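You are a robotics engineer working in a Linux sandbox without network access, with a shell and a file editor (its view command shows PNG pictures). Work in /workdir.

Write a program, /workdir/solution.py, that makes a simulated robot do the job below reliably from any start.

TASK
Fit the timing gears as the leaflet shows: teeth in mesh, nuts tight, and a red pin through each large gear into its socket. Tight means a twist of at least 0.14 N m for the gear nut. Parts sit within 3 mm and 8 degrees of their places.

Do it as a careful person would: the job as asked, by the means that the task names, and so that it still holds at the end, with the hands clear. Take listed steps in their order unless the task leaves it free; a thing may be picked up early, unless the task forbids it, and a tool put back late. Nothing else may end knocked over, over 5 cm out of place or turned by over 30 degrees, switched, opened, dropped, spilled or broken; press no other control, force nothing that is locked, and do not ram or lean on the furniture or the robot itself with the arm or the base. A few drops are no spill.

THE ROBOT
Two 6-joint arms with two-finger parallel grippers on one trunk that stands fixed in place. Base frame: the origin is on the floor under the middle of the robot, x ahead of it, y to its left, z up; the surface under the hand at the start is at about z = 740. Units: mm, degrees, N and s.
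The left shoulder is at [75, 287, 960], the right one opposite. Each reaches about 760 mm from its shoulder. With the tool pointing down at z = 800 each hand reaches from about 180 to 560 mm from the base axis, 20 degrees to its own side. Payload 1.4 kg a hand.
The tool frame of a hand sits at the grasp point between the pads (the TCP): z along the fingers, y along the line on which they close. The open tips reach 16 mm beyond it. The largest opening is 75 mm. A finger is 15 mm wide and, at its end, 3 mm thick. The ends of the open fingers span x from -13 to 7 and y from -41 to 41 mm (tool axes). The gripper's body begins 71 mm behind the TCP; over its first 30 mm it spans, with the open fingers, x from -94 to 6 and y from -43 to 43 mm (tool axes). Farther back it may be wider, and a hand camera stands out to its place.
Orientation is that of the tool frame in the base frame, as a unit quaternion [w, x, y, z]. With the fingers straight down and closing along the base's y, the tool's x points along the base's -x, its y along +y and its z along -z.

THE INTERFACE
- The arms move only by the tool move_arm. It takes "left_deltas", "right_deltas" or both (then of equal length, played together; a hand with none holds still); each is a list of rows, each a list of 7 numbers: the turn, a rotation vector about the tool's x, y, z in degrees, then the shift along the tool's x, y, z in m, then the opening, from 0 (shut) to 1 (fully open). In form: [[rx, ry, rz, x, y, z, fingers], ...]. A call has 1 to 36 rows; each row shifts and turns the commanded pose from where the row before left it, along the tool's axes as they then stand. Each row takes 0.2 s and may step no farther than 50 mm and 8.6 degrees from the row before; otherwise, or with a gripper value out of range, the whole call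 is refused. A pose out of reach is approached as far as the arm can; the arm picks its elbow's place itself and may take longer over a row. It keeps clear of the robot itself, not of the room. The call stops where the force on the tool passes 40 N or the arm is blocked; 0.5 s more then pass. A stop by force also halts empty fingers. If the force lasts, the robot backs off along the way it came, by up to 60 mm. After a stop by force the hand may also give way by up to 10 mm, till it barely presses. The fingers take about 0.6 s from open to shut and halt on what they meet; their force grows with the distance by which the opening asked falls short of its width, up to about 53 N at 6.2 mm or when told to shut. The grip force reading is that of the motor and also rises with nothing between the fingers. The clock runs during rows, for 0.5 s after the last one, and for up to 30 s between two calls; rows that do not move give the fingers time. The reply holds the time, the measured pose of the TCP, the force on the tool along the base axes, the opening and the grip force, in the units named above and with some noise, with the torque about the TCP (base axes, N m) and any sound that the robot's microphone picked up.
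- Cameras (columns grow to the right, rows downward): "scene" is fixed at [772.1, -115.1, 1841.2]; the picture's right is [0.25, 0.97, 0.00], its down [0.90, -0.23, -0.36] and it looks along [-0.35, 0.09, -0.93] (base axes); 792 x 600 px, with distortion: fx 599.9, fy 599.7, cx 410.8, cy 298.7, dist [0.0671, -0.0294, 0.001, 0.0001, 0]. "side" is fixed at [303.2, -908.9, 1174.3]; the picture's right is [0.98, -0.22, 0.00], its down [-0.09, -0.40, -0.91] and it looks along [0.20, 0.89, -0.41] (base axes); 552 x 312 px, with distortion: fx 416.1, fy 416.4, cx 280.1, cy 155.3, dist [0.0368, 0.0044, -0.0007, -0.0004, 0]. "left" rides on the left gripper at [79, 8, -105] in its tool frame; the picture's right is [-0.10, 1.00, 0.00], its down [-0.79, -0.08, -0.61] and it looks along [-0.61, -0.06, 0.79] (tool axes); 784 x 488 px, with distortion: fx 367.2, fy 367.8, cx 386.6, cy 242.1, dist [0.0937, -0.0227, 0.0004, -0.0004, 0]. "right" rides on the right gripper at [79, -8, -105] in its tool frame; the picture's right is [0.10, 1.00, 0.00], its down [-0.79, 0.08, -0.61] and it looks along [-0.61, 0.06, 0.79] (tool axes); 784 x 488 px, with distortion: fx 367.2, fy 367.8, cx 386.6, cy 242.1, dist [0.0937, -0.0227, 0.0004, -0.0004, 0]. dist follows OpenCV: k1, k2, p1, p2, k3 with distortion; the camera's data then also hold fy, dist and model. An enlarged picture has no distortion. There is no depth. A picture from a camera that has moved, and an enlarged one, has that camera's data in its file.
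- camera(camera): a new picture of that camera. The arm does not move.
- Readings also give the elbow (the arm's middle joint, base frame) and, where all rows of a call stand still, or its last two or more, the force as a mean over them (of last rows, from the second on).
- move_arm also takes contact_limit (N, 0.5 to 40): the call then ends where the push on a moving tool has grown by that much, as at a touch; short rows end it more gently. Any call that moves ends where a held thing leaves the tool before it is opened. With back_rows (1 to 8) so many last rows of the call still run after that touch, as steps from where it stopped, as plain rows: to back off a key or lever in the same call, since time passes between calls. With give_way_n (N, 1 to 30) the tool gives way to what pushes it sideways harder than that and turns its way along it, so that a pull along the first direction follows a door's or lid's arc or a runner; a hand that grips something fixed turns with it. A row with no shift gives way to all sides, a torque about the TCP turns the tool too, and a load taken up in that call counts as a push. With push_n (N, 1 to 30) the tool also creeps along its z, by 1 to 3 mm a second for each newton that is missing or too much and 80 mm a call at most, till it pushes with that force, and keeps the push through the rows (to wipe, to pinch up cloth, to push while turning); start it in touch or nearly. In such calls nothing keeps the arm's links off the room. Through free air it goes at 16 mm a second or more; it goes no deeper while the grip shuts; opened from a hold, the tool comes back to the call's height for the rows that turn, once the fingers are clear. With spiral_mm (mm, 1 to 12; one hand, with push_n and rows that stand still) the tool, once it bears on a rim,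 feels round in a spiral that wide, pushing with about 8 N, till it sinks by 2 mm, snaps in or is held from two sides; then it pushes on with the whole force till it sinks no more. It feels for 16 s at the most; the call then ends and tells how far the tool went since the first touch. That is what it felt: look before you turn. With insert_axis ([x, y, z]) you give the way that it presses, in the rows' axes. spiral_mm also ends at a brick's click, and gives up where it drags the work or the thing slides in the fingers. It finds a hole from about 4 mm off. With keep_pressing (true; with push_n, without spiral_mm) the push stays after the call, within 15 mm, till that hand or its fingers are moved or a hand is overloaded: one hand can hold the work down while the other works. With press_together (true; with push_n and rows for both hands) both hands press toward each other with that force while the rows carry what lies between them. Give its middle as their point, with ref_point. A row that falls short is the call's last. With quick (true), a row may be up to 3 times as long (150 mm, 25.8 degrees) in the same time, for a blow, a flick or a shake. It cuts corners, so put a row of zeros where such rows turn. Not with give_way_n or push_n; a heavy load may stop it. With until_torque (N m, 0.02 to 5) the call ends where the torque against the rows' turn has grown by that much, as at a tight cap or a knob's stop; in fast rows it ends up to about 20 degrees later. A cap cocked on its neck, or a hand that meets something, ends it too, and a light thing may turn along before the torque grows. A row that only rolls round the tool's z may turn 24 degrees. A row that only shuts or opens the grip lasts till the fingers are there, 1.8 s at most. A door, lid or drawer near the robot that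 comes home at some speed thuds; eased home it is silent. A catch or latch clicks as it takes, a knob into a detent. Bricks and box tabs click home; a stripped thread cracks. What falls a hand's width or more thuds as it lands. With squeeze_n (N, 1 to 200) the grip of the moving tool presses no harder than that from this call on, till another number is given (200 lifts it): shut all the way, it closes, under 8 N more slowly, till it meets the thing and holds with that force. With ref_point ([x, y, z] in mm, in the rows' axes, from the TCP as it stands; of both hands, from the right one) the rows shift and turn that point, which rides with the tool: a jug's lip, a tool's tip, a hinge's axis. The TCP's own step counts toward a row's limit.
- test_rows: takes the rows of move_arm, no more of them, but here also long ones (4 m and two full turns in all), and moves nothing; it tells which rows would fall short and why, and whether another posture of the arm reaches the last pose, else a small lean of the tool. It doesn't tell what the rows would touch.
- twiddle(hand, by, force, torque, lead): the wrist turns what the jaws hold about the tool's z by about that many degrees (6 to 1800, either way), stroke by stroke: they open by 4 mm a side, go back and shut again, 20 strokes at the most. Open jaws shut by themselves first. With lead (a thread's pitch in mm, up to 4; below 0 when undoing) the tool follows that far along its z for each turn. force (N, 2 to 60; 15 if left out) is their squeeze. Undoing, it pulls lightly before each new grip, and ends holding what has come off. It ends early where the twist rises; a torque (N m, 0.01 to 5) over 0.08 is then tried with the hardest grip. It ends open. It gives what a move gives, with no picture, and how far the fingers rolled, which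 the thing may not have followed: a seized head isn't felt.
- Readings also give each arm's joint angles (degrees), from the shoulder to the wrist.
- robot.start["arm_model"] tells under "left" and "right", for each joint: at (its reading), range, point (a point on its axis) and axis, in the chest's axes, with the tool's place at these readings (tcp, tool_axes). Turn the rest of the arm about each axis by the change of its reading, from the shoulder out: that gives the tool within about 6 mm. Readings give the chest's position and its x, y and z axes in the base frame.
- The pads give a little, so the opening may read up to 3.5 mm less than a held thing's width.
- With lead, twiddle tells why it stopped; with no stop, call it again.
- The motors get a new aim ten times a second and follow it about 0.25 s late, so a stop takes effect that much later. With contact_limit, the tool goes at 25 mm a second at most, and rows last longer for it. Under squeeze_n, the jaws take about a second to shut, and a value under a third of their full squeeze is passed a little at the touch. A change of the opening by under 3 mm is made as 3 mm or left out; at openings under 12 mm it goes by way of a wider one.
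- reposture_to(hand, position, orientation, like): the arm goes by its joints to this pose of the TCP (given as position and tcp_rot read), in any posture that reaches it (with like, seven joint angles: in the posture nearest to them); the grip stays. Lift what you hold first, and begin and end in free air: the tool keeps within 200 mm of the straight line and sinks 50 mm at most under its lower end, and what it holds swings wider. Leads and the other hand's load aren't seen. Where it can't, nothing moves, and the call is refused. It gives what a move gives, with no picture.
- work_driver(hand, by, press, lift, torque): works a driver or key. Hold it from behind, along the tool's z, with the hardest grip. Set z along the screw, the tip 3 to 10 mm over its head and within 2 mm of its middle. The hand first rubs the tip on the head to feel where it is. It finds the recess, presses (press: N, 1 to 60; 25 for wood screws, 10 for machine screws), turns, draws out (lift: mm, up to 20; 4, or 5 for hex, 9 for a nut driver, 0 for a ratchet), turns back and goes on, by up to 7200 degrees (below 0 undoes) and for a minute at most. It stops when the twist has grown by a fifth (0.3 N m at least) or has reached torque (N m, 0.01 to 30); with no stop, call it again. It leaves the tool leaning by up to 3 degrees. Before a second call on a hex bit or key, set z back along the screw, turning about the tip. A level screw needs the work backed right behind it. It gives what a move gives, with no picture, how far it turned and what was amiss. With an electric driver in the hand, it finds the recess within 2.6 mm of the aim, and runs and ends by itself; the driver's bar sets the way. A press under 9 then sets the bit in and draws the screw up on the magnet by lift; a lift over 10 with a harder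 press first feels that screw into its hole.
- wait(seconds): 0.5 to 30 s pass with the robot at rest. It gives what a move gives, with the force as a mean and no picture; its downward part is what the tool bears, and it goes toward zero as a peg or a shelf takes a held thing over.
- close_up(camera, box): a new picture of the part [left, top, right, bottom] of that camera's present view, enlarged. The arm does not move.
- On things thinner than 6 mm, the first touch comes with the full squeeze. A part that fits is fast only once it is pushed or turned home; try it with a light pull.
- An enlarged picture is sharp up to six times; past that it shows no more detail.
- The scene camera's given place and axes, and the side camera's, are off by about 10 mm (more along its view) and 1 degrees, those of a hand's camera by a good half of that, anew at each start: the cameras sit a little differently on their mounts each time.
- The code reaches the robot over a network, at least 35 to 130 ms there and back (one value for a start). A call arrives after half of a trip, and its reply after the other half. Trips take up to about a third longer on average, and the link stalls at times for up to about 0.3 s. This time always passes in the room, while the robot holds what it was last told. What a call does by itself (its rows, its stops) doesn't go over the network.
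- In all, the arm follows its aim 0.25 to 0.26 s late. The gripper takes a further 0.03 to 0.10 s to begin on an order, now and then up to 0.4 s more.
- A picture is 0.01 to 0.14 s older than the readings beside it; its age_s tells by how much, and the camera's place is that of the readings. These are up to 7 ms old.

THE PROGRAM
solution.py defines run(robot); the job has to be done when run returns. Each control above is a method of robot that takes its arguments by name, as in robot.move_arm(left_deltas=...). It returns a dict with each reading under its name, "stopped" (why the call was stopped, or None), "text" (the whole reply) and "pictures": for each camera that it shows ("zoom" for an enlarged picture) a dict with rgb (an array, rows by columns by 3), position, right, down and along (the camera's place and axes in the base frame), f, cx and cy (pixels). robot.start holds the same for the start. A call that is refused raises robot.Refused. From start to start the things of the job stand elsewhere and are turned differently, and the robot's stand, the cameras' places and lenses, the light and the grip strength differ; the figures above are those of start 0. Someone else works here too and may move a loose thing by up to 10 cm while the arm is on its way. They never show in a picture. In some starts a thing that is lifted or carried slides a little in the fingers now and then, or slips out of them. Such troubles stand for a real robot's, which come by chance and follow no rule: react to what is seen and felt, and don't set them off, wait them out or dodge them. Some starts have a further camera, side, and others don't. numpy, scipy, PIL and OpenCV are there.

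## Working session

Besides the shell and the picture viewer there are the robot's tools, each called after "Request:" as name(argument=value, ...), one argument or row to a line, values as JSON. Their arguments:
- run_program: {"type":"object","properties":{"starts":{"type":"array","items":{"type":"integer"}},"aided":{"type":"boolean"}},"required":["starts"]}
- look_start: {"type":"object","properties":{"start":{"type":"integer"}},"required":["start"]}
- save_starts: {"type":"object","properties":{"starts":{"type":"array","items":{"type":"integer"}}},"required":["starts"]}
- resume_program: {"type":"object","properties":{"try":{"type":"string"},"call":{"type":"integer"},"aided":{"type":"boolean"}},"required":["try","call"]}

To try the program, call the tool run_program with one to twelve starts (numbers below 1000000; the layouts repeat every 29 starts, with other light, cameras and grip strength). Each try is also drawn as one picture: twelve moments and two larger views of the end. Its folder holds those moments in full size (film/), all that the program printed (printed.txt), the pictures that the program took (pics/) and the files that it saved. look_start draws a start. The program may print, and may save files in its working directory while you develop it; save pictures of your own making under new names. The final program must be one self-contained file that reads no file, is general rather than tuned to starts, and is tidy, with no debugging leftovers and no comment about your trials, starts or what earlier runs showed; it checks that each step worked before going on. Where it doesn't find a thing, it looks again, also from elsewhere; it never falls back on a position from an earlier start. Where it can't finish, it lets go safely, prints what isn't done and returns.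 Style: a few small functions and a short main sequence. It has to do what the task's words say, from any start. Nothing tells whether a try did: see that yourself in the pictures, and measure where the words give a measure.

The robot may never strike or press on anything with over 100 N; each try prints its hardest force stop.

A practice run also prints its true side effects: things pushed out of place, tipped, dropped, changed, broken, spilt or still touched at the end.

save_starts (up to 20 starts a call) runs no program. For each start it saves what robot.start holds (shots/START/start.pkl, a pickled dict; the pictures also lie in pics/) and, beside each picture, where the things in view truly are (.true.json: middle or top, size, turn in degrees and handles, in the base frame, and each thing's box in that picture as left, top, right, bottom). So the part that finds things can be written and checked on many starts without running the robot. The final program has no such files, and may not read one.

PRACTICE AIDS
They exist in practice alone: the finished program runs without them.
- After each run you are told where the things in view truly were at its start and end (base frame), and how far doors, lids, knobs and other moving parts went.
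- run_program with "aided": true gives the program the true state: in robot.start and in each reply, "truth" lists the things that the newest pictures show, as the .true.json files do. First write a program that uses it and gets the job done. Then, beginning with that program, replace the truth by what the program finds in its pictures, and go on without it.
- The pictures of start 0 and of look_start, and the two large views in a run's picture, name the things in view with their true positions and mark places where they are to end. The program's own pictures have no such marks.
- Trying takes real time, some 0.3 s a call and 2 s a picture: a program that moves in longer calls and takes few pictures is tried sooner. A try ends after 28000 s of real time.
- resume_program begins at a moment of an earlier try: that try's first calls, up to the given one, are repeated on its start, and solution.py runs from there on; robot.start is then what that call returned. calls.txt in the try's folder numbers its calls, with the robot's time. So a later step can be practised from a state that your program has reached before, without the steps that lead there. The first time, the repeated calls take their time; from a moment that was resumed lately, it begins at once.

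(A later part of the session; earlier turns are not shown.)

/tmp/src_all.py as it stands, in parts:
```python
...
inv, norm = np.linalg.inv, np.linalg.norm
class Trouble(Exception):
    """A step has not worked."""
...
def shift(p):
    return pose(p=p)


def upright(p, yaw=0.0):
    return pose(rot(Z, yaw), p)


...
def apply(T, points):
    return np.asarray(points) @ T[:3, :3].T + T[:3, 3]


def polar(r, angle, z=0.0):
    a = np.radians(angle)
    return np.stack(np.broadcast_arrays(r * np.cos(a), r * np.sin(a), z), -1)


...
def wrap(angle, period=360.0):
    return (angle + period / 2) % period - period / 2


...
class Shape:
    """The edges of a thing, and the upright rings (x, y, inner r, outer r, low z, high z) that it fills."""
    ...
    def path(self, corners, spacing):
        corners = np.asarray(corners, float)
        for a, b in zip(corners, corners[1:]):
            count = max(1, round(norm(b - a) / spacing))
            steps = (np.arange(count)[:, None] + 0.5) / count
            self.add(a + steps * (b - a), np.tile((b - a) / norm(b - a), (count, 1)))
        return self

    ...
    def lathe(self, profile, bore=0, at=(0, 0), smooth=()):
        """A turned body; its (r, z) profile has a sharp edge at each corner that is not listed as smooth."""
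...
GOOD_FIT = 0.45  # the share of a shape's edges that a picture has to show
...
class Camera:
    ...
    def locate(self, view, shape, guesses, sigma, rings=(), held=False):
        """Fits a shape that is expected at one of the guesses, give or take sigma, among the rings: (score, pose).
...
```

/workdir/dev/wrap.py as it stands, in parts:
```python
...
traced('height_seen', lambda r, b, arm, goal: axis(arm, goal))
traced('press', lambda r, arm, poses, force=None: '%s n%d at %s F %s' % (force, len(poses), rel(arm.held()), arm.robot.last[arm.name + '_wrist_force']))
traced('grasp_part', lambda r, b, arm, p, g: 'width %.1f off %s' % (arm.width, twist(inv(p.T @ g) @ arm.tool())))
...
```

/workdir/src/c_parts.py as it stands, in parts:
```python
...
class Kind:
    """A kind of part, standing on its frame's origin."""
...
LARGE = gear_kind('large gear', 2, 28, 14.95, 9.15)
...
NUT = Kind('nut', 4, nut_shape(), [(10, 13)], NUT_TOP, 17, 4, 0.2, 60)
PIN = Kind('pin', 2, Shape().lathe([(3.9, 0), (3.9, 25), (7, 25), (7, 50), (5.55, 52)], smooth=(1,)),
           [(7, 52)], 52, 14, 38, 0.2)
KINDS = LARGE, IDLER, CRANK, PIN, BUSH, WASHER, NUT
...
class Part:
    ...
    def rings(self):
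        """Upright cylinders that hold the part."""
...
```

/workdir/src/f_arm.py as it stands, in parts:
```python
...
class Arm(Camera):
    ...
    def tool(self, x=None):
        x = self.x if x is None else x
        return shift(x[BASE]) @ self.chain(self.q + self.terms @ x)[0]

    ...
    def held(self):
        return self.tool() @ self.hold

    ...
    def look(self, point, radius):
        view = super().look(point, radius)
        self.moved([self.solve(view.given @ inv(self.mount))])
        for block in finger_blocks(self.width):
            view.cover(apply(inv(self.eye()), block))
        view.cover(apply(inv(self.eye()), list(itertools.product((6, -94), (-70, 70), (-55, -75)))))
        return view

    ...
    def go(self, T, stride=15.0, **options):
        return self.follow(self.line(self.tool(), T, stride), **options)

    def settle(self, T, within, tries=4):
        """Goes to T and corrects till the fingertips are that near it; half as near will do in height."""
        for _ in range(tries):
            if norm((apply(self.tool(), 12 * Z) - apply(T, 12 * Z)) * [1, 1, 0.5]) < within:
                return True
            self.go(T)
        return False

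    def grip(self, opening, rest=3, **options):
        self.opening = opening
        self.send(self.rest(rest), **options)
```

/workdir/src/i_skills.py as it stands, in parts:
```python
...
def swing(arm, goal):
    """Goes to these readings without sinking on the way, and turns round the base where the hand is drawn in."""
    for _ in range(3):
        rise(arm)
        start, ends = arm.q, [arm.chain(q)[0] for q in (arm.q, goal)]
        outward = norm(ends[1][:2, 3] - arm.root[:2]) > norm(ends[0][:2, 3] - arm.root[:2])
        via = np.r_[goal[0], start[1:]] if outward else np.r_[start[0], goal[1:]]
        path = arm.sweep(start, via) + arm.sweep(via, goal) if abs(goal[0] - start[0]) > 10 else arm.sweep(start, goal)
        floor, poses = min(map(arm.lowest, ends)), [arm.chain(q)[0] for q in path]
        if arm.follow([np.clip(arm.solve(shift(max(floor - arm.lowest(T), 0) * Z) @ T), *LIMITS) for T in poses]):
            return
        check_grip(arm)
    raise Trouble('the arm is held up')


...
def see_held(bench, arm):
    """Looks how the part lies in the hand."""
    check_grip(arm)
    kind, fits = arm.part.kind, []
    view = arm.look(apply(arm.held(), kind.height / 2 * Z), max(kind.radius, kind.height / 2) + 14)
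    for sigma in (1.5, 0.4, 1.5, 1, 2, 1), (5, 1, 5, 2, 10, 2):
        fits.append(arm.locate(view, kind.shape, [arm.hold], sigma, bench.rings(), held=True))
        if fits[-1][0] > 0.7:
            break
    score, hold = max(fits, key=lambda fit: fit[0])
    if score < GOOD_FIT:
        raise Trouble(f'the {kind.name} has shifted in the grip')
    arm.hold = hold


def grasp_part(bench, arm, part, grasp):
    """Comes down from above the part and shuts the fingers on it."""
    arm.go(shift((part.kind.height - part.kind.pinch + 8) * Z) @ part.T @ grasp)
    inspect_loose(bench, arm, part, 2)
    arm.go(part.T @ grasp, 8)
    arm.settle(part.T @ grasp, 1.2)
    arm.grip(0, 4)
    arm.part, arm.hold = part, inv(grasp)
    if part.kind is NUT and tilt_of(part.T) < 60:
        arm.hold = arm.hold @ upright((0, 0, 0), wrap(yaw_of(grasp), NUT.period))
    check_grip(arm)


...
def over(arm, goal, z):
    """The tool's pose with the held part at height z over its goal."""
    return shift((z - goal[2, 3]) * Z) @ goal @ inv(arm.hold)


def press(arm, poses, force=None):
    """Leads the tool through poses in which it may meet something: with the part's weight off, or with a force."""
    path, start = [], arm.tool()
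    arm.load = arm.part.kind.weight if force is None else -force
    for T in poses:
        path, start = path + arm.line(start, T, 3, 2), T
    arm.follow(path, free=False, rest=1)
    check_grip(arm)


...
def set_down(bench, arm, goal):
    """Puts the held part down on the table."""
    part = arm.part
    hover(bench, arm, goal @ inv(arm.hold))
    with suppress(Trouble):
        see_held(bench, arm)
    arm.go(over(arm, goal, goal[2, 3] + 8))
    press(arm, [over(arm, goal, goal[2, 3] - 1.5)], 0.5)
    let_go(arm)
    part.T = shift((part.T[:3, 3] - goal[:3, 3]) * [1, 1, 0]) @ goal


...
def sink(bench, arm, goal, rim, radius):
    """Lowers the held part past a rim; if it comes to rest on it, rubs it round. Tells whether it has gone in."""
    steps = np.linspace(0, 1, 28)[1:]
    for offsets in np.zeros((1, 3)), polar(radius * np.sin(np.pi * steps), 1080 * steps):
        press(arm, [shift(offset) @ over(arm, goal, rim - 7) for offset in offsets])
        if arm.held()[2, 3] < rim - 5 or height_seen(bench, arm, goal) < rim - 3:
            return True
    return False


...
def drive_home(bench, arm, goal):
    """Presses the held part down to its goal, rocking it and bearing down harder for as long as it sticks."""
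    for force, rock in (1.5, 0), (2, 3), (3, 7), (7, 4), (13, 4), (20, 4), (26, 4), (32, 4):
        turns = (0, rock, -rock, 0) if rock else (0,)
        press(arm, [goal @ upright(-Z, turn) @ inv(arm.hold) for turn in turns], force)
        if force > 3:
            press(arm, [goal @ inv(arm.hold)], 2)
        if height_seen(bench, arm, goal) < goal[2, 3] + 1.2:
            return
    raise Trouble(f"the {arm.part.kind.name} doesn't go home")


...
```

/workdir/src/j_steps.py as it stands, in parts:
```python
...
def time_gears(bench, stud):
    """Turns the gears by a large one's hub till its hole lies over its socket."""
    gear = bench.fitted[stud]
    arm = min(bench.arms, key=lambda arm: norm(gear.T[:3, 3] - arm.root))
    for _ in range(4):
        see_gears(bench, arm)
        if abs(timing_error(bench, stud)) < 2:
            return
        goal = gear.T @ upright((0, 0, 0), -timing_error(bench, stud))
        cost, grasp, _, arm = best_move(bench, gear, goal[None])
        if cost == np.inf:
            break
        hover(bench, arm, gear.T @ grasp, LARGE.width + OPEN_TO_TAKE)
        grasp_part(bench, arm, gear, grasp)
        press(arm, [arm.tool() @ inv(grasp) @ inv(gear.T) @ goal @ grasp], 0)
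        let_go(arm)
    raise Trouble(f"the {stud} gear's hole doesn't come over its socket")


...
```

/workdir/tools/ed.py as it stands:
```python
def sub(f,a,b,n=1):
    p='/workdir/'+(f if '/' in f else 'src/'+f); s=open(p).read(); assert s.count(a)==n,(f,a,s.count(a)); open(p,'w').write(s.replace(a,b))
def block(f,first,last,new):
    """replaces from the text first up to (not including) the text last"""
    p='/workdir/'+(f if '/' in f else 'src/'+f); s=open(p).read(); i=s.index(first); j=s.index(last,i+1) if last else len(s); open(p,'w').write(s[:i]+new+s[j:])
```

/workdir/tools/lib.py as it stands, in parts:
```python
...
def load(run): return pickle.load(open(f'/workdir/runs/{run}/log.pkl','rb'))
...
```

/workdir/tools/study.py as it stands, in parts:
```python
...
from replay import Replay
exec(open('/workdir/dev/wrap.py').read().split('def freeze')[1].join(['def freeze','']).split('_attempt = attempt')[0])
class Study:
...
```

```bash
cd /workdir; python3 - <<'E'
import json,glob
f=glob.glob('shots/0/pics/*scene*.true.json')[0]; d=json.load(open(f))
d=d if isinstance(d,list) else d.get('things',d)
for t in d:
    if 'pin' in str(t.get('name','')): print(t)
E
```

```text
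{'name': 'timing pin', 'centre': [699.0, -402.0, 766.0], 'size': [14.0, 14.0, 52.0], 'yaw': -101.0, 'tilt': 0, 'foot_top_z': [740.0, 792.0], 'box': [212, 553, 227, 563]}
{'name': 'timing pin', 'centre': [396.0, -121.0, 766.0], 'size': [14.0, 14.0, 52.0], 'yaw': 157.0, 'tilt': 0, 'foot_top_z': [740.0, 792.0], 'box': [344, 337, 353, 351]}
```

```bash
cd /workdir; python3 - <<'E'
import sys; sys.path.insert(0,'tools')
from ed import *
sub('c_parts.py',"""PIN = Kind('pin', 2, Shape().lathe([(3.9, 0), (3.9, 25), (7, 25), (7, 50), (5.55, 52)], smooth=(1,)),
           [(7, 52)], 52, 14, 38, 0.2)""","""PIN_PROFILE = [(2.65, 0), (3.9, 1.65), (3.9, 24.9), (6.87, 24.9), (6.87, 49.95), (5.42, 52)]
PIN = Kind('pin', 2, Shape().lathe(PIN_PROFILE, smooth=(2,)), [(7, 52)], 52, 14, 38, 0.2)""")
block('f_arm.py',"    def settle(","    def grip(",'''    def settle(self, T, within):
        """Goes to T and corrects till the fingertips are that near it; tells by how much they miss it."""
        for tries in range(5):
            miss = norm((apply(self.tool(), 12 * Z) - apply(T, 12 * Z)) * [1, 1, 0.5])
            if miss < within or tries == 4:
                return miss
            self.go(T)

''')
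block('i_skills.py',"    kind, fits = arm.part.kind, []","def grasp_part",'''    kind = arm.part.kind
    view = arm.look(apply(arm.held(), kind.height / 2 * Z), max(kind.radius, kind.height / 2) + 14)
    score, hold = arm.locate(view, kind.shape, [arm.hold], (1.5, 0.4, 1.5, 1, 2, 1), bench.rings(), held=True)
    if score < 0.7:
        slid = arm.locate(view, kind.shape, [arm.hold], (5, 1, 5, 2, 10, 2), bench.rings(), held=True)
        score, hold = slid if slid[0] > score + 0.1 else (score, hold)
    if score < GOOD_FIT:
        raise Trouble(f'the {kind.name} has shifted in the grip')
    arm.hold = hold


''')
sub('i_skills.py',"""    arm.settle(part.T @ grasp, 1.2)
""","""    if arm.settle(part.T @ grasp, 1.2) > 4:
        raise Trouble(f"the fingers don't get round the {part.kind.name}")
""")
block('i_skills.py',"def press(","    for T in poses",'''def press(arm, poses, force=0.0):
    """Leads the tool through poses in which the held part may meet something, and bear on it with a force."""
    path, start, arm.load = [], arm.tool(), arm.part.kind.weight - force
''')
sub('i_skills.py',"press(arm, [over(arm, goal, goal[2, 3] - 1.5)], 0.5)","press(arm, [over(arm, goal, goal[2, 3] - 1.5)], part.kind.weight + 0.5)")
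block('i_skills.py',"    steps = np.linspace(0, 1, 28)","        if arm.held()",'''    steps = np.linspace(0, 1, 28)[1:]
    for spiral in [], polar(radius * np.sin(np.pi * steps), 1080 * steps):
        if len(spiral):
            press(arm, [shift(offset) @ over(arm, goal, rim - 1.5) for offset in spiral], 1.5)
        press(arm, [over(arm, goal, rim - 7)])
''')
block('i_skills.py',"    for force, rock in (1.5","        if height_seen",'''    weight = arm.part.kind.weight
    for force, rock in (1.5, 0), (2, 3), (3, 7), (7, 4), (13, 4), (20, 4), (26, 4), (32, 4):
        turns = (0, rock, -rock, 0) if rock else (0,)
        press(arm, [goal @ upright(-Z, turn) @ inv(arm.hold) for turn in turns], weight + force)
        if force > 3:
            press(arm, [goal @ inv(arm.hold)], weight + 2)
''')
sub('j_steps.py',"goal @ grasp], 0)","goal @ grasp], LARGE.weight)")
sub('dev/wrap.py',"force=None: '%s n%d","force=0: '%.1f n%d")
E
tools/build.sh z wrap.py; cat tools/lay.py
```

```text
import json,glob,pickle,numpy as np
def truth(i):
    T={}
    for f in glob.glob(f'/workdir/shots/{i}/pics/*.true.json'):
        for t in json.load(open(f))['things']:
            T[(t['name'],tuple(t['centre']))]=t
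    return list(T.values())
if __name__=='__main__':
  for i in range(29):
    s=pickle.load(open(f'/workdir/shots/{i}/start.pkl','rb'))
    T=truth(i)
    print(i,'n',len(T),list(s['pictures']),'L',s['left_position'],'R',s['right_position'],'chest',s['chest position'], 'scene',s['pictures']['scene']['position'],s['pictures']['scene']['f'],s['pictures']['scene']['rgb'].shape,s['pictures']['left']['rgb'].shape,s['pictures']['left']['f'])
    T.sort(key=lambda t:t['name'])
    print('    ',' '.join(f"{t['name'].split()[0 if t['name'].endswith('gear') else 1]}({t['centre'][0]:.0f},{t['centre'][1]:.0f}"+(f",z{t['centre'][2]:.0f},yaw{t['yaw']:.0f},{t['size']})" if 'case' in t['name'] else (f",z{t['centre'][2]:.0f})" if 'pin' in t['name'] else ')')) for t in T))
```

Request:
run_program(
  starts=[1,2,3,4,5,6,7,8,18,20,23,26],
)

```text
start 1: the program ran to its end; ended at 1708 s after 1144 calls; force stops 0; side effects: none; picture: runs/023_start1/film.png
truly, at the start (base frame, mm): idler bush middle [390.0, 215.0, 752.0], turned 129.0 degrees; idler gear middle [546.0, 249.0, 752.0], turned -124.0 degrees; gear washer middle [515.0, -216.0, 754.0], turned -90.0 degrees; crank gear middle [376.0, 67.0, 752.0], turned -105.0 degrees; gear washer middle [515.0, -272.0, 754.0], turned -90.0 degrees; cam gear middle [673.0, 274.0, 752.0], turned -165.0 degrees; gear washer middle [515.0, -328.0, 754.0], turned -90.0 degrees; pump gear middle [759.0, -464.0, 752.0], turned 6.0 degrees; gear washer middle [515.0, -382.0, 754.0], turned -92.0 degrees; timing pin middle [400.0, -354.0, 766.0], turned 104.0 degrees; timing pin middle [386.0, -314.0, 766.0], turned -95.0 degrees; gear nut middle [585.0, -216.0, 746.0], turned 136.0 degrees; gear nut middle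 [704.0, -321.0, 746.0], turned 122.0 degrees; gear nut middle [378.0, -180.0, 746.0], turned -144.0 degrees; gear nut middle [422.0, -453.0, 746.0], turned -163.0 degrees; timing case middle [525.0, 2.0, 771.0], turned -90.0 degrees
truly, at the end (base frame, mm): idler bush middle [530.0, 0.0, 770.0], turned 106.0 degrees; idler gear middle [531.0, 0.0, 770.0], turned -169.0 degrees; gear washer middle [530.0, 0.0, 784.0], turned -71.0 degrees; crank gear middle [474.0, 0.0, 770.0], turned -82.0 degrees; gear washer middle [556.0, -73.0, 784.0], turned -60.0 degrees; cam gear middle [557.0, 72.0, 770.0], turned 66.0 degrees; gear washer middle [557.0, 72.0, 784.0], turned -50.0 degrees; pump gear middle [557.0, -73.0, 770.0], turned -72.0 degrees; gear washer middle [474.0, -1.0, 784.0], turned -38.0 degrees; timing pin middle [565.0, -99.0, 774.0], turned -167.0 degrees; timing pin middle [568.0, 96.0, 774.0], turned -74.0 degrees; gear nut middle [531.0, 0.0, 793.0], turned 163.0 degrees; gear nut middle [557.0, 72.0, 793.0], turned 175.0 degrees; gear nut middle [557.0, -73.0, 793.0], turned -132.0 degrees; gear nut middle [475.0, -1.0, 793.0], turned -60.0 degrees
T16[873] the nut is not where it should be
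end 20 calls 1144 real 3374

start 2: the program ran to its end; ended at 759 s after 852 calls; force stops 3, the hardest at 45 N; side effects: none; picture: runs/023_start2/film.png
truly, at the start (base frame, mm): idler bush middle [434.0, 249.0, 752.0], turned -17.0 degrees; idler gear middle [496.0, 170.0, 752.0], turned -13.0 degrees; gear washer middle [515.0, -316.0, 754.0], turned -90.0 degrees; crank gear middle [664.0, 114.0, 752.0], turned 150.0 degrees; gear washer middle [515.0, -372.0, 754.0], turned -90.0 degrees; cam gear middle [333.0, -166.0, 752.0], turned -116.0 degrees; gear washer middle [515.0, -428.0, 754.0], turned -90.0 degrees; pump gear middle [750.0, -401.0, 752.0], turned 20.0 degrees; gear washer middle [515.0, -484.0, 754.0], turned -90.0 degrees; timing pin middle [649.0, -565.0, 766.0], turned 54.0 degrees; timing pin middle [461.0, -315.0, 766.0], turned 168.0 degrees; gear nut middle [667.0, -63.0, 746.0], turned 50.0 degrees; gear nut middle [449.0, -461.0, 746.0], turned 138.0 degrees; gear nut middle [404.0, -338.0, 746.0], turned -120.0 degrees; gear nut middle [359.0, -321.0, 746.0], turned 100.0 degrees; timing case middle [525.0, -98.0, 771.0], turned -90.0 degrees
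truly, at the end (base frame, mm): idler bush middle [538.0, -50.0, 770.0], turned 74.0 degrees; idler gear middle [538.0, -50.0, 770.0], turned 92.0 degrees; gear washer middle [558.0, -26.0, 774.0], turned -39.0 degrees; crank gear middle [482.0, -51.0, 770.0], turned -74.0 degrees; gear washer middle [515.0, -372.0, 754.0], turned -90.0 degrees; cam gear middle [564.0, 22.0, 770.0], turned -32.0 degrees; gear washer middle [493.0, -410.0, 744.0], turned -89.0 degrees; pump gear middle [564.0, -123.0, 770.0], turned -173.0 degrees; gear washer middle [560.0, -7.0, 771.0], turned 149.0 degrees; timing pin middle [649.0, -565.0, 766.0], turned 54.0 degrees; timing pin middle [461.0, -315.0, 766.0], turned 168.0 degrees; gear nut middle [667.0, -63.0, 746.0], turned 50.0 degrees; gear nut middle [449.0, -461.0, 746.0], turned 138.0 degrees; gear nut middle [404.0, -338.0, 746.0], turned -120.0 degrees; gear nut middle [359.0, -321.0, 746.0], turned 100.0 degrees
T6[331] the washer has shifted in the grip
T6[471] the washer doesn't sit in its place
T6[616] the washer is not where it should be
T6[716] the washer is not where it should be
T6[830] the washer is not where it should be
T6[851] the washer is not where it should be
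Stopped because the washer is not where it should be. Not done: fit washer cam, fit washer idler, fit washer pump, fit washer crank, start nut cam, tighten nut cam, start nut idler, tighten nut idler, start nut pump, tighten nut pump, start nut crank, tighten nut crank, fit pin cam, fit pin pump.
end 7 calls 852 real 1241

start 3: the program ran to its end; ended at 1462 s after 950 calls; force stops 0; side effects: none; picture: runs/023_start3/film.png
truly, at the start (base frame, mm): idler bush middle [319.0, 77.0, 752.0], turned 133.0 degrees; idler gear middle [569.0, 343.0, 752.0], turned 172.0 degrees; gear washer middle [415.0, -316.0, 754.0], turned -90.0 degrees; crank gear middle [341.0, 273.0, 752.0], turned 162.0 degrees; gear washer middle [415.0, -372.0, 754.0], turned -90.0 degrees; cam gear middle [485.0, 131.0, 752.0], turned -7.0 degrees; gear washer middle [415.0, -428.0, 754.0], turned -90.0 degrees; pump gear middle [571.0, -358.0, 752.0], turned 180.0 degrees; gear washer middle [415.0, -484.0, 754.0], turned -90.0 degrees; timing pin middle [569.0, -170.0, 766.0], turned -127.0 degrees; timing pin middle [698.0, -426.0, 766.0], turned -27.0 degrees; gear nut middle [334.0, -459.0, 746.0], turned -52.0 degrees; gear nut middle [324.0, -299.0, 746.0], turned -152.0 degrees; gear nut middle [277.0, -516.0, 746.0], turned 179.0 degrees; gear nut middle [486.0, -277.0, 746.0], turned -60.0 degrees; timing case middle [425.0, -98.0, 771.0], turned -90.0 degrees
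truly, at the end (base frame, mm): idler bush middle [430.0, -100.0, 770.0], turned 96.0 degrees; idler gear middle [430.0, -100.0, 770.0], turned 127.0 degrees; gear washer middle [373.0, -101.0, 784.0], turned -59.0 degrees; crank gear middle [373.0, -100.0, 770.0], turned 150.0 degrees; gear washer middle [455.0, -172.0, 784.0], turned -59.0 degrees; cam gear middle [456.0, -28.0, 770.0], turned 67.0 degrees; gear washer middle [456.0, -28.0, 784.0], turned -49.0 degrees; pump gear middle [455.0, -173.0, 770.0], turned -72.0 degrees; gear washer middle [430.0, -100.0, 784.0], turned -30.0 degrees; timing pin middle [467.0, -4.0, 774.0], turned -76.0 degrees; timing pin middle [463.0, -199.0, 774.0], turned 64.0 degrees; gear nut middle [456.0, -172.0, 793.0], turned -21.0 degrees; gear nut middle [456.0, -28.0, 793.0], turned -139.0 degrees; gear nut middle [429.0, -100.0, 793.0], turned -132.0 degrees; gear nut middle [374.0, -100.0, 793.0], turned -73.0 degrees
end 20 calls 950 real 2938

start 4: the program ran to its end; ended at 590 s after 572 calls; force stops 0; side effects: none; picture: runs/023_start4/film.png
truly, at the start (base frame, mm): idler bush middle [387.0, 170.0, 752.0], turned 155.0 degrees; idler gear middle [638.0, 451.0, 752.0], turned -5.0 degrees; gear washer middle [565.0, -216.0, 754.0], turned -90.0 degrees; crank gear middle [697.0, 355.0, 752.0], turned -37.0 degrees; gear washer middle [565.0, -272.0, 754.0], turned -90.0 degrees; cam gear middle [422.0, 270.0, 752.0], turned 96.0 degrees; gear washer middle [565.0, -328.0, 754.0], turned -90.0 degrees; pump gear middle [671.0, -244.0, 752.0], turned -145.0 degrees; gear washer middle [565.0, -384.0, 754.0], turned -90.0 degrees; timing pin middle [485.0, -300.0, 766.0], turned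 -95.0 degrees; timing pin middle [420.0, -262.0, 766.0], turned 155.0 degrees; gear nut middle [762.0, -149.0, 746.0], turned 151.0 degrees; gear nut middle [400.0, 0.0, 746.0], turned -141.0 degrees; gear nut middle [413.0, -63.0, 746.0], turned 28.0 degrees; gear nut middle [721.0, -100.0, 746.0], turned 143.0 degrees; timing case middle [575.0, 2.0, 771.0], turned -90.0 degrees
truly, at the end (base frame, mm): idler bush middle [580.0, 0.0, 770.0], turned 135.0 degrees; idler gear middle [638.0, 451.0, 752.0], turned -5.0 degrees; gear washer middle [565.0, -216.0, 754.0], turned -90.0 degrees; crank gear middle [697.0, 355.0, 752.0], turned -37.0 degrees; gear washer middle [565.0, -272.0, 754.0], turned -90.0 degrees; cam gear middle [606.0, 72.0, 770.0], turned 66.0 degrees; gear washer middle [565.0, -328.0, 754.0], turned -90.0 degrees; pump gear middle [471.0, 331.0, 752.0], turned 90.0 degrees; gear washer middle [565.0, -384.0, 754.0], turned -90.0 degrees; timing pin middle [485.0, -300.0, 766.0], turned -95.0 degrees; timing pin middle [420.0, -262.0, 766.0], turned 155.0 degrees; gear nut middle [762.0, -149.0, 746.0], turned 151.0 degrees; gear nut middle [400.0, 0.0, 746.0], turned -141.0 degrees; gear nut middle [413.0, -63.0, 746.0], turned 28.0 degrees; gear nut middle [721.0, -100.0, 746.0], turned 143.0 degrees
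T2[120] the large gear is not where it should be
T2[215] the large gear is out of reach
T2[297] the large gear is not in the grip
T2[391] the large gear is out of reach
T2[481] the large gear is out of reach
T2[571] the large gear is out of reach
Stopped because the large gear is out of reach. Not done: fit gear cam, fit gear idler, fit gear pump, fit gear crank, fit washer cam, fit washer idler, fit washer pump, fit washer crank, start nut cam, tighten nut cam, start nut idler, tighten nut idler, start nut pump, tighten nut pump, start nut crank, tighten nut crank, fit pin cam, fit pin pump.
end 3 calls 572 real 778

start 5: the program ran to its end; ended at 196 s after 195 calls; force stops 0; side effects: none; picture: runs/023_start5/film.png
truly, at the start (base frame, mm): idler bush middle [297.0, 175.0, 752.0], turned -51.0 degrees; idler gear middle [314.0, 366.0, 752.0], turned 110.0 degrees; gear washer middle [415.0, -266.0, 754.0], turned -90.0 degrees; crank gear middle [286.0, 84.0, 752.0], turned 92.0 degrees; gear washer middle [415.0, -322.0, 754.0], turned -90.0 degrees; cam gear middle [480.0, 250.0, 752.0], turned 52.0 degrees; gear washer middle [416.0, -365.0, 753.0], turned -86.0 degrees; pump gear middle [306.0, -296.0, 752.0], turned -8.0 degrees; gear washer middle [415.0, -434.0, 754.0], turned -90.0 degrees; timing pin middle [425.0, -536.0, 766.0], turned 61.0 degrees; timing pin middle [564.0, -419.0, 766.0], turned -32.0 degrees; gear nut middle [257.0, -141.0, 746.0], turned 15.0 degrees; gear nut middle [263.0, -428.0, 746.0], turned 35.0 degrees; gear nut middle [373.0, -456.0, 746.0], turned 180.0 degrees; gear nut middle [679.0, -340.0, 746.0], turned 137.0 degrees; timing case middle [425.0, -48.0, 771.0], turned -90.0 degrees
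truly, at the end (base frame, mm): idler bush middle [430.0, -50.0, 770.0], turned -51.0 degrees; idler gear middle [430.0, -50.0, 770.0], turned 35.0 degrees; gear washer middle [415.0, -266.0, 754.0], turned -90.0 degrees; crank gear middle [286.0, 84.0, 752.0], turned 92.0 degrees; gear washer middle [415.0, -322.0, 754.0], turned -90.0 degrees; cam gear middle [456.0, 22.0, 770.0], turned 67.0 degrees; gear washer middle [416.0, -365.0, 753.0], turned -86.0 degrees; pump gear middle [306.0, -296.0, 752.0], turned -8.0 degrees; gear washer middle [415.0, -434.0, 754.0], turned -90.0 degrees; timing pin middle [425.0, -536.0, 766.0], turned 61.0 degrees; timing pin middle [564.0, -419.0, 766.0], turned -32.0 degrees; gear nut middle [257.0, -141.0, 746.0], turned 15.0 degrees; gear nut middle [263.0, -428.0, 746.0], turned 35.0 degrees; gear nut middle [373.0, -456.0, 746.0], turned 180.0 degrees; gear nut middle [679.0, -340.0, 746.0], turned 137.0 degrees
T3[174] the large gear is not where it should be
^^^^^^^^^^^^^^^^^
  File "solution.py", line 1351, in fit_on_stud
    arm, goal = bring(bench, kind, bench.seats(STUDS[stud], BOSS, yaws))
                ~~~~~^^^^^^^^^^^^^^^^^^^^^^^^^^^^^^^^^^^^^^^^^^^^^^^^^^^
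  File "solution.py", line 1550, in g
    try: r = f(*a, **k)
             ~^^^^^^^^^
  File "solution.py", line 1220, in bring
    part = max((part for part in bench.loose if part.kind is kind), key=lambda part: part.shade * (kind is LARGE))
ValueError: max() iterable argument is empty

start 6: the program ran to its end; ended at 943 s after 1130 calls; force stops 3, the hardest at 54 N; side effects: none; picture: runs/023_start6/film.png
truly, at the start (base frame, mm): idler bush middle [294.0, 290.0, 752.0], turned -163.0 degrees; idler gear middle [432.0, 426.0, 752.0], turned 41.0 degrees; gear washer middle [415.0, -166.0, 754.0], turned -90.0 degrees; crank gear middle [416.0, 259.0, 752.0], turned -129.0 degrees; gear washer middle [413.0, -217.0, 754.0], turned -90.0 degrees; cam gear middle [562.0, 266.0, 752.0], turned 70.0 degrees; gear washer middle [415.0, -278.0, 754.0], turned -90.0 degrees; pump gear middle [297.0, -299.0, 752.0], turned 93.0 degrees; gear washer middle [415.0, -334.0, 754.0], turned -90.0 degrees; timing pin middle [548.0, 48.0, 766.0], turned 7.0 degrees; timing pin middle [373.0, -220.0, 766.0], turned 135.0 degrees; gear nut middle [501.0, -408.0, 746.0], turned -171.0 degrees; gear nut middle [693.0, -271.0, 746.0], turned 70.0 degrees; gear nut middle [301.0, -401.0, 746.0], turned -61.0 degrees; gear nut middle [321.0, -125.0, 746.0], turned -41.0 degrees; timing case middle [425.0, 52.0, 771.0], turned -90.0 degrees
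truly, at the end (base frame, mm): idler bush middle [430.0, 50.0, 770.0], turned -177.0 degrees; idler gear middle [429.0, 51.0, 770.0], turned -27.0 degrees; gear washer middle [457.0, -22.0, 784.0], turned -90.0 degrees; crank gear middle [374.0, 50.0, 770.0], turned -110.0 degrees; gear washer middle [371.0, 21.0, 761.0], turned -179.0 degrees; cam gear middle [456.0, 122.0, 770.0], turned 65.0 degrees; gear washer middle [430.0, 49.0, 784.0], turned -50.0 degrees; pump gear middle [456.0, -23.0, 770.0], turned -72.0 degrees; gear washer middle [456.0, 122.0, 784.0], turned -40.0 degrees; timing pin middle [548.0, 48.0, 766.0], turned 7.0 degrees; timing pin middle [373.0, -220.0, 766.0], turned 135.0 degrees; gear nut middle [501.0, -408.0, 746.0], turned -171.0 degrees; gear nut middle [693.0, -271.0, 746.0], turned 70.0 degrees; gear nut middle [301.0, -401.0, 746.0], turned -61.0 degrees; gear nut middle [321.0, -125.0, 746.0], turned -41.0 degrees
T5[224] the crank gear is not in the grip
T9[376] the washer has shifted in the grip
T9[533] a washer is not to be found
T9[684] a washer is not to be found
T9[830] a washer is not to be found
T9[980] a washer is not to be found
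T9[1129] a washer is not to be found
Stopped because a washer is not to be found. Not done: fit washer crank, start nut cam, tighten nut cam, start nut idler, tighten nut idler, start nut pump, tighten nut pump, start nut crank, tighten nut crank, fit pin cam, fit pin pump.
end 10 calls 1130 real 1588

start 7: the program ran to its end; ended at 169 s after 199 calls; force stops 0; side effects: none; picture: runs/023_start7/film.png
truly, at the start (base frame, mm): idler bush middle [695.0, 452.0, 752.0], turned -98.0 degrees; idler gear middle [451.0, 300.0, 752.0], turned -58.0 degrees; gear washer middle [566.0, -161.0, 754.0], turned -95.0 degrees; crank gear middle [556.0, 278.0, 752.0], turned 43.0 degrees; gear washer middle [565.0, -222.0, 754.0], turned -90.0 degrees; cam gear middle [391.0, 105.0, 752.0], turned -28.0 degrees; gear washer middle [565.0, -278.0, 754.0], turned -90.0 degrees; pump gear middle [691.0, -208.0, 752.0], turned -108.0 degrees; gear washer middle [565.0, -334.0, 754.0], turned -90.0 degrees; timing pin middle [428.0, -137.0, 766.0], turned 151.0 degrees; timing pin middle [732.0, -364.0, 766.0], turned 14.0 degrees; gear nut middle [483.0, -245.0, 746.0], turned 62.0 degrees; gear nut middle [473.0, -174.0, 746.0], turned -94.0 degrees; gear nut middle [424.0, -57.0, 746.0], turned 178.0 degrees; gear nut middle [459.0, -303.0, 746.0], turned -172.0 degrees; timing case middle [575.0, 52.0, 771.0], turned -90.0 degrees
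truly, at the end (base frame, mm): idler bush middle [695.0, 452.0, 752.0], turned -98.0 degrees; idler gear middle [451.0, 300.0, 752.0], turned -58.0 degrees; gear washer middle [566.0, -161.0, 754.0], turned -95.0 degrees; crank gear middle [556.0, 278.0, 752.0], turned 43.0 degrees; gear washer middle [565.0, -222.0, 754.0], turned -90.0 degrees; cam gear middle [391.0, 105.0, 752.0], turned -28.0 degrees; gear washer middle [565.0, -278.0, 754.0], turned -90.0 degrees; pump gear middle [691.0, -208.0, 752.0], turned -108.0 degrees; gear washer middle [565.0, -334.0, 754.0], turned -90.0 degrees; timing pin middle [428.0, -137.0, 766.0], turned 151.0 degrees; timing pin middle [732.0, -364.0, 766.0], turned 14.0 degrees; gear nut middle [483.0, -245.0, 746.0], turned 62.0 degrees; gear nut middle [473.0, -174.0, 746.0], turned -94.0 degrees; gear nut middle [424.0, -57.0, 746.0], turned 178.0 degrees; gear nut middle [459.0, -303.0, 746.0], turned -172.0 degrees
T1[54] the bush is not where it should be
T1[80] the bush is not where it should be
T1[110] the bush is not where it should be
T1[141] the bush is not where it should be
T1[170] the bush is not where it should be
T1[198] the bush is not where it should be
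Stopped because the bush is not where it should be. Not done: fit bush, fit gear cam, fit gear idler, fit gear pump, fit gear crank, fit washer cam, fit washer idler, fit washer pump, fit washer crank, start nut cam, tighten nut cam, start nut idler, tighten nut idler, start nut pump, tighten nut pump, start nut crank, tighten nut crank, fit pin cam, fit pin pump.
end 2 calls 199 real 319

start 8: the program ran to its end; ended at 1450 s after 971 calls; force stops 0; side effects: none; picture: runs/023_start8/film.png
truly, at the start (base frame, mm): idler bush middle [575.0, 196.0, 752.0], turned -33.0 degrees; idler gear middle [334.0, 129.0, 752.0], turned -118.0 degrees; gear washer middle [466.0, -312.0, 754.0], turned -94.0 degrees; crank gear middle [310.0, 267.0, 752.0], turned 84.0 degrees; gear washer middle [465.0, -372.0, 754.0], turned -90.0 degrees; cam gear middle [472.0, 195.0, 752.0], turned 0.0 degrees; gear washer middle [465.0, -428.0, 754.0], turned -90.0 degrees; pump gear middle [605.0, -365.0, 752.0], turned -60.0 degrees; gear washer middle [466.0, -476.0, 754.0], turned -89.0 degrees; timing pin middle [527.0, -527.0, 766.0], turned 67.0 degrees; timing pin middle [344.0, -353.0, 766.0], turned 77.0 degrees; gear nut middle [304.0, -1.0, 746.0], turned -98.0 degrees; gear nut middle [314.0, -231.0, 746.0], turned 50.0 degrees; gear nut middle [324.0, -307.0, 746.0], turned -67.0 degrees; gear nut middle [737.0, -452.0, 746.0], turned -88.0 degrees; timing case middle [475.0, -98.0, 771.0], turned -90.0 degrees
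truly, at the end (base frame, mm): idler bush middle [480.0, -100.0, 770.0], turned -64.0 degrees; idler gear middle [481.0, -99.0, 770.0], turned -153.0 degrees; gear washer middle [507.0, -28.0, 784.0], turned -66.0 degrees; crank gear middle [424.0, -99.0, 770.0], turned 97.0 degrees; gear washer middle [424.0, -100.0, 784.0], turned -49.0 degrees; cam gear middle [507.0, -28.0, 770.0], turned 67.0 degrees; gear washer middle [506.0, -172.0, 784.0], turned -52.0 degrees; pump gear middle [506.0, -172.0, 770.0], turned -74.0 degrees; gear washer middle [480.0, -100.0, 784.0], turned -28.0 degrees; timing pin middle [514.0, -198.0, 774.0], turned 27.0 degrees; timing pin middle [517.0, -3.0, 774.0], turned 148.0 degrees; gear nut middle [424.0, -99.0, 793.0], turned -134.0 degrees; gear nut middle [506.0, -172.0, 793.0], turned 38.0 degrees; gear nut middle [507.0, -28.0, 793.0], turned -80.0 degrees; gear nut middle [480.0, -100.0, 793.0], turned -72.0 degrees
end 20 calls 971 real 2970

start 18: the program ran to its end; ended at 1583 s after 1045 calls; force stops 0; side effects: none; picture: runs/023_start18/film.png
truly, at the start (base frame, mm): idler bush middle [665.0, 463.0, 752.0], turned -155.0 degrees; idler gear middle [386.0, 354.0, 752.0], turned -33.0 degrees; gear washer middle [467.0, -129.0, 753.0], turned -93.0 degrees; crank gear middle [310.0, -49.0, 752.0], turned -70.0 degrees; gear washer middle [465.0, -172.0, 754.0], turned -90.0 degrees; cam gear middle [551.0, 311.0, 752.0], turned -7.0 degrees; gear washer middle [465.0, -228.0, 754.0], turned -90.0 degrees; pump gear middle [761.0, -227.0, 752.0], turned 157.0 degrees; gear washer middle [464.0, -279.0, 754.0], turned -94.0 degrees; timing pin middle [615.0, -9.0, 766.0], turned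 -138.0 degrees; timing pin middle [537.0, -124.0, 766.0], turned -56.0 degrees; gear nut middle [302.0, 61.0, 746.0], turned -8.0 degrees; gear nut middle [602.0, -109.0, 746.0], turned 163.0 degrees; gear nut middle [407.0, -277.0, 746.0], turned -144.0 degrees; gear nut middle [330.0, -115.0, 746.0], turned 25.0 degrees; timing case middle [475.0, 102.0, 771.0], turned -90.0 degrees
truly, at the end (base frame, mm): idler bush middle [479.0, 100.0, 770.0], turned 173.0 degrees; idler gear middle [480.0, 100.0, 770.0], turned -60.0 degrees; gear washer middle [423.0, 99.0, 784.0], turned 20.0 degrees; crank gear middle [423.0, 100.0, 770.0], turned -30.0 degrees; gear washer middle [479.0, 100.0, 784.0], turned -100.0 degrees; cam gear middle [506.0, 172.0, 770.0], turned 68.0 degrees; gear washer middle [505.0, 172.0, 784.0], turned -24.0 degrees; pump gear middle [505.0, 28.0, 770.0], turned -73.0 degrees; gear washer middle [506.0, 28.0, 784.0], turned -66.0 degrees; timing pin middle [513.0, 2.0, 774.0], turned -89.0 degrees; timing pin middle [516.0, 197.0, 774.0], turned -96.0 degrees; gear nut middle [505.0, 28.0, 793.0], turned -36.0 degrees; gear nut middle [479.0, 100.0, 793.0], turned 165.0 degrees; gear nut middle [423.0, 100.0, 793.0], turned -112.0 degrees; gear nut middle [505.0, 172.0, 793.0], turned 69.0 degrees
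T2[93] the large gear is not in the grip
T4[244] the large gear is not in the grip
end 20 calls 1045 real 3137

start 20: the program ran to its end; ended at 536 s after 539 calls; force stops 0; side effects: none; picture: runs/023_start20/film.png
truly, at the start (base frame, mm): idler bush middle [631.0, -13.0, 752.0], turned -145.0 degrees; idler gear middle [450.0, 320.0, 752.0], turned 137.0 degrees; gear washer middle [465.0, -316.0, 754.0], turned -90.0 degrees; crank gear middle [311.0, 98.0, 752.0], turned 55.0 degrees; gear washer middle [465.0, -372.0, 754.0], turned -90.0 degrees; cam gear middle [531.0, 145.0, 752.0], turned -48.0 degrees; gear washer middle [467.0, -416.0, 753.0], turned -85.0 degrees; pump gear middle [618.0, -318.0, 752.0], turned -88.0 degrees; gear washer middle [465.0, -484.0, 754.0], turned -90.0 degrees; timing pin middle [520.0, -512.0, 766.0], turned 64.0 degrees; timing pin middle [378.0, -352.0, 766.0], turned 54.0 degrees; gear nut middle [510.0, -302.0, 746.0], turned 95.0 degrees; gear nut middle [640.0, -170.0, 746.0], turned 108.0 degrees; gear nut middle [399.0, -605.0, 746.0], turned 115.0 degrees; gear nut middle [650.0, -416.0, 746.0], turned 136.0 degrees; timing case middle [475.0, -98.0, 771.0], turned -90.0 degrees
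truly, at the end (base frame, mm): idler bush middle [480.0, -100.0, 770.0], turned -170.0 degrees; idler gear middle [480.0, -100.0, 770.0], turned 115.0 degrees; gear washer middle [506.0, -28.0, 784.0], turned -50.0 degrees; crank gear middle [424.0, -100.0, 770.0], turned 18.0 degrees; gear washer middle [480.0, -101.0, 784.0], turned -55.0 degrees; cam gear middle [506.0, -27.0, 770.0], turned 66.0 degrees; gear washer middle [467.0, -416.0, 753.0], turned -85.0 degrees; pump gear middle [506.0, -172.0, 770.0], turned -73.0 degrees; gear washer middle [506.0, -173.0, 784.0], turned -50.0 degrees; timing pin middle [520.0, -512.0, 766.0], turned 64.0 degrees; timing pin middle [378.0, -352.0, 766.0], turned 54.0 degrees; gear nut middle [510.0, -302.0, 746.0], turned 95.0 degrees; gear nut middle [640.0, -170.0, 746.0], turned 108.0 degrees; gear nut middle [399.0, -605.0, 746.0], turned 115.0 degrees; gear nut middle [650.0, -416.0, 746.0], turned 136.0 degrees; timing case middle [475.0, -98.0, 771.0], turned -90.0 degrees
T3[217] the idler gear is not in the grip
..., None, :, :] @ grasps) for T in (places, raised)))
           ~~~~~~~~~~^^^^^^^^^^^^^^^^^^^^^^^^^^^^^^^^^^^^^^^^^^^^^^^^^^^^^^^^^^^^^^^^^^^^^^^
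  File "solution.py", line 926, in <genexpr>
    return np.maximum(*(strain(arm, T[..., None, :, :] @ grasps) for T in (places, raised)))
                                    ~~~~~~~~~~~~~~~~~~~^~~~~~~~
ValueError: matmul: Input operand 1 has a mismatch in its core dimension 0, with gufunc signature (n?,k),(k,m?)->(n?,m?) (size 0 is different from 4)

start 23: the program ran to its end; ended at 642 s after 940 calls; force stops 0; side effects: none; picture: runs/023_start23/film.png
truly, at the start (base frame, mm): idler bush middle [454.0, 162.0, 752.0], turned 113.0 degrees; idler gear middle [708.0, 397.0, 752.0], turned -18.0 degrees; gear washer middle [515.0, -266.0, 754.0], turned -90.0 degrees; crank gear middle [456.0, 241.0, 752.0], turned 45.0 degrees; gear washer middle [515.0, -322.0, 754.0], turned -90.0 degrees; cam gear middle [655.0, 179.0, 752.0], turned 154.0 degrees; gear washer middle [515.0, -378.0, 754.0], turned -90.0 degrees; pump gear middle [611.0, -282.0, 752.0], turned -99.0 degrees; gear washer middle [515.0, -434.0, 754.0], turned -90.0 degrees; timing pin middle [333.0, -231.0, 766.0], turned -149.0 degrees; timing pin middle [639.0, -343.0, 747.0], turned -10.0 degrees; gear nut middle [614.0, -555.0, 746.0], turned -74.0 degrees; gear nut middle [463.0, -267.0, 746.0], turned 117.0 degrees; gear nut middle [519.0, -526.0, 746.0], turned 37.0 degrees; gear nut middle [391.0, -181.0, 746.0], turned 61.0 degrees; timing case middle [525.0, -48.0, 771.0], turned -90.0 degrees
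truly, at the end (base frame, mm): idler bush middle [674.0, 133.0, 752.0], turned 120.0 degrees; idler gear middle [675.0, 133.0, 764.0], turned -31.0 degrees; gear washer middle [515.0, -266.0, 754.0], turned -90.0 degrees; crank gear middle [456.0, 241.0, 752.0], turned 45.0 degrees; gear washer middle [515.0, -322.0, 754.0], turned -90.0 degrees; cam gear middle [560.0, 36.0, 770.0], turned 64.0 degrees; gear washer middle [515.0, -378.0, 754.0], turned -90.0 degrees; pump gear middle [611.0, -282.0, 752.0], turned -99.0 degrees; gear washer middle [515.0, -434.0, 754.0], turned -90.0 degrees; timing pin middle [333.0, -231.0, 766.0], turned -149.0 degrees; timing pin middle [639.0, -343.0, 747.0], turned -10.0 degrees; gear nut middle [614.0, -555.0, 746.0], turned -74.0 degrees; gear nut middle [463.0, -267.0, 746.0], turned 117.0 degrees; gear nut middle [519.0, -526.0, 746.0], turned 37.0 degrees; gear nut middle [391.0, -181.0, 746.0], turned 61.0 degrees
T3[135] the idler gear is not where it should be
T3[205] the idler gear has shifted in the grip
T3[397] a idler gear is not to be found
T3[577] a idler gear is not to be found
T3[757] a idler gear is not to be found
T3[939] a idler gear is not to be found
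Stopped because a idler gear is not to be found. Not done: fit gear idler, fit gear pump, fit gear crank, fit washer cam, fit washer idler, fit washer pump, fit washer crank, start nut cam, tighten nut cam, start nut idler, tighten nut idler, start nut pump, tighten nut pump, start nut crank, tighten nut crank, fit pin cam, fit pin pump.
end 4 calls 940 real 1103

start 26: the program ran to its end; ended at 270 s after 317 calls; force stops 0; side effects: none; picture: runs/023_start26/film.png
truly, at the start (base frame, mm): idler bush middle [327.0, 294.0, 752.0], turned 44.0 degrees; idler gear middle [479.0, 418.0, 752.0], turned -151.0 degrees; gear washer middle [365.0, -166.0, 754.0], turned -90.0 degrees; crank gear middle [468.0, 291.0, 752.0], turned -142.0 degrees; gear washer middle [365.0, -222.0, 754.0], turned -90.0 degrees; cam gear middle [206.0, 115.0, 752.0], turned 170.0 degrees; gear washer middle [365.0, -278.0, 754.0], turned -90.0 degrees; pump gear middle [221.0, -256.0, 752.0], turned -4.0 degrees; gear washer middle [364.0, -340.0, 754.0], turned -89.0 degrees; timing pin middle [418.0, -300.0, 766.0], turned 62.0 degrees; timing pin middle [430.0, -117.0, 766.0], turned 72.0 degrees; gear nut middle [246.0, -348.0, 746.0], turned -139.0 degrees; gear nut middle [607.0, -316.0, 746.0], turned -46.0 degrees; gear nut middle [277.0, -163.0, 746.0], turned -123.0 degrees; gear nut middle [514.0, -244.0, 746.0], turned 149.0 degrees; timing case middle [375.0, 52.0, 771.0], turned -90.0 degrees
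truly, at the end (base frame, mm): idler bush middle [379.0, 50.0, 770.0], turned 4.0 degrees; idler gear middle [379.0, 50.0, 770.0], turned 145.0 degrees; gear washer middle [365.0, -166.0, 754.0], turned -90.0 degrees; crank gear middle [468.0, 291.0, 752.0], turned -142.0 degrees; gear washer middle [365.0, -222.0, 754.0], turned -90.0 degrees; cam gear middle [406.0, 122.0, 770.0], turned 66.0 degrees; gear washer middle [365.0, -278.0, 754.0], turned -90.0 degrees; pump gear middle [221.0, -256.0, 752.0], turned -4.0 degrees; gear washer middle [364.0, -340.0, 754.0], turned -89.0 degrees; timing pin middle [418.0, -300.0, 766.0], turned 62.0 degrees; timing pin middle [430.0, -117.0, 766.0], turned 72.0 degrees; gear nut middle [246.0, -348.0, 746.0], turned -139.0 degrees; gear nut middle [607.0, -316.0, 746.0], turned -46.0 degrees; gear nut middle [277.0, -163.0, 746.0], turned -123.0 degrees; gear nut middle [514.0, -244.0, 746.0], turned 149.0 degrees
T4[196] the arm is held up
T4[220] the arm is held up
T4[244] the arm is held up
T4[268] the arm is held up
T4[292] the arm is held up
T4[316] the arm is held up
Stopped because the arm is held up. Not done: fit gear pump, fit gear crank, fit washer cam, fit washer idler, fit washer pump, fit washer crank, start nut cam, tighten nut cam, start nut idler, tighten nut idler, start nut pump, tighten nut pump, start nut crank, tighten nut crank, fit pin cam, fit pin pump.
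end 5 calls 317 real 531
```

```bash
cd /workdir; grep -n -A14 "===== 1 " runs/023_start7/log.txt | cut -c1-200 | head -24; echo; grep -B8 -m1 FAILED runs/023_start26/log.txt | cut -c1-330; echo; grep -B8 -A22 -m1 FAILED runs/023_start5/log.txt | cut -c1-200
```

```text
39:[51 t61]  ===== 1 fit_bush real 92 cpu 9
40-[51 t61]  > bring  bush 
41-[51 t61]   plan_move left pick (712.5 444.4 25.5 y10.0 t140.0) goal (600.8 47.6 17.6 y-40.8 t0.0) tool (593.3 52.1 43.1 y-30.8 t140.0) direct True
42-[54 t74]   poor fit 0.40 (721.2 445.9 0.0 y0.0 t0.0)
43-[54 t74]   TROUBLE in inspect the bush is not where it should be
44-[54 t74]  FAILED the bush is not where it should be
45-[54 t74]  > free_hands 
46-[55 t80]  > search 
47-[55 t80]   > survey 
48-[56 t80]    inspect scene large gear@(413.5 104.8 -0.0 y-28.6 t0.1) 0.94
49-[57 t80]    inspect scene large gear@(707.4 -210.8 -0.1 y-109.2 t0.1) 0.93
50-[58 t80]    inspect scene idler gear@(476.5 298.4 -0.0 y4.2 t0.0) 0.84
51-[59 t80]    inspect scene crank gear@(580.2 274.7 -0.0 y16.9 t0.0) 0.90
52-[60 t80]    inspect scene pin@(447.1 -136.6 -0.0 y0.0 t0.0) 0.83
53-[61 t80]    inspect scene pin@(745.7 -367.3 -0.0 y-0.0 t0.0) 0.79

[192 t200]  see_gears timing [np.float64(-0.2)]
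[192 t200]  ===== 4 fit_gear pump real 379 cpu 18
[192 t200]  > bring  large gear 
[192 t200]   plan_move right pick (231.6 -257.3 30.5 y15.9 t168.0) goal (413.9 -25.4 17.6 y-73.4 t0.0) tool (415.6 -27.5 48.1 y-53.4 t168.0) direct True
[194 t210]   !! right hand out of reach, approached as far as the arm can: row 11 (row 11: the arm would meet the robot's body; short by 18.0 mm and 6.0 degrees)
[195 t210]   !! right hand out of reach, approached as far as the arm can: row 2 (row 2: the arm would meet the robot's body; short by 10.0 mm and 4.0 degrees)
[196 t211]   !! right hand out of reach, approached as far as the arm can: row 1 (row 1: the arm would meet the robot's body; short by 18.0 mm and 7.0 degrees)
[196 t211]   TROUBLE in swing the arm is held up
[196 t211]  FAILED the arm is held up

[166 t180]   height_seen off [ 0.56 -0.81] z 17.5 tilt [-0.06  0.04] yaw -0.6
[166 t180]  > leave  left idler 
[169 t184]   > sits  left idler gear@(434.0 -48.9 17.5 y-74.7 t0.1)  1.50
[170 t184]    case left 0.83 innov [-0.18 -0.03 -0.68]
[171 t184]    inspect left idler gear@(433.8 -48.7 17.4 y-74.8 t0.1) 0.87 case:(0.4 -0.5 17.4 y-75.0 t0.1)
[173 t186]  case left 0.84 innov [-2.55  2.25 -3.5 ]
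[174 t186]  poor fit 0.21 (459.4 24.0 17.0 y66.6 t0.3)
[174 t186]  TROUBLE in inspect the large gear is not where it should be
[174 t186]  FAILED the large gear is not where it should be
[174 t186]  > free_hands 
[175 t194]  > search 
[175 t194]   > survey 
[176 t194]    inspect scene large gear@(311.1 -292.9 -0.1 y-7.6 t0.1) 0.88
[177 t194]    inspect scene crank gear@(289.5 85.3 -0.0 y15.1 t0.0) 0.93
[178 t194]    inspect scene pin@(430.0 -532.0 0.0 y0.0 t0.0) 0.79
[179 t194]    inspect scene pin@(568.3 -414.5 0.0 y-0.0 t0.0) 0.83
[180 t194]    inspect scene washer@(420.2 -430.3 12.4 y0.0 t0.5) 0.81
[181 t194]    inspect scene washer@(419.6 -318.9 12.4 y0.0 t0.9) 0.81
[182 t194]    inspect scene washer@(419.5 -263.0 13.0 y-0.0 t0.9) 0.78
[183 t194]    inspect scene washer@(421.8 -360.6 11.7 y0.0 t1.3) 0.85
[184 t194]    inspect scene nut@(378.4 -452.0 -0.0 y29.3 t0.0) 0.80
[185 t194]    inspect scene nut@(683.2 -335.7 -0.0 y46.2 t0.0) 0.82
[186 t194]    inspect scene nut@(268.7 -425.1 -0.0 y2.7 t0.0) 0.85
[187 t194]    inspect scene nut@(262.0 -138.8 -0.0 y46.7 t0.0) 0.82
[195 t194]   survey missing [] clutter 582 places 125 shades [np.float64(0.52), np.float64(1.83)]
[195 t194]  > bring  idler gear 
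[195 t194]  Traceback (most recent call last):
  File "solution.py", line 1628, in run
    try: _run(robot); say('END'); print('end', DEV['step'], 'calls', DEV['n'], 'real %.0f' % (time.time() - DEV['t0']))
         ~~~~^^^^^^^
  File "solution.py", line 1508, in run
```

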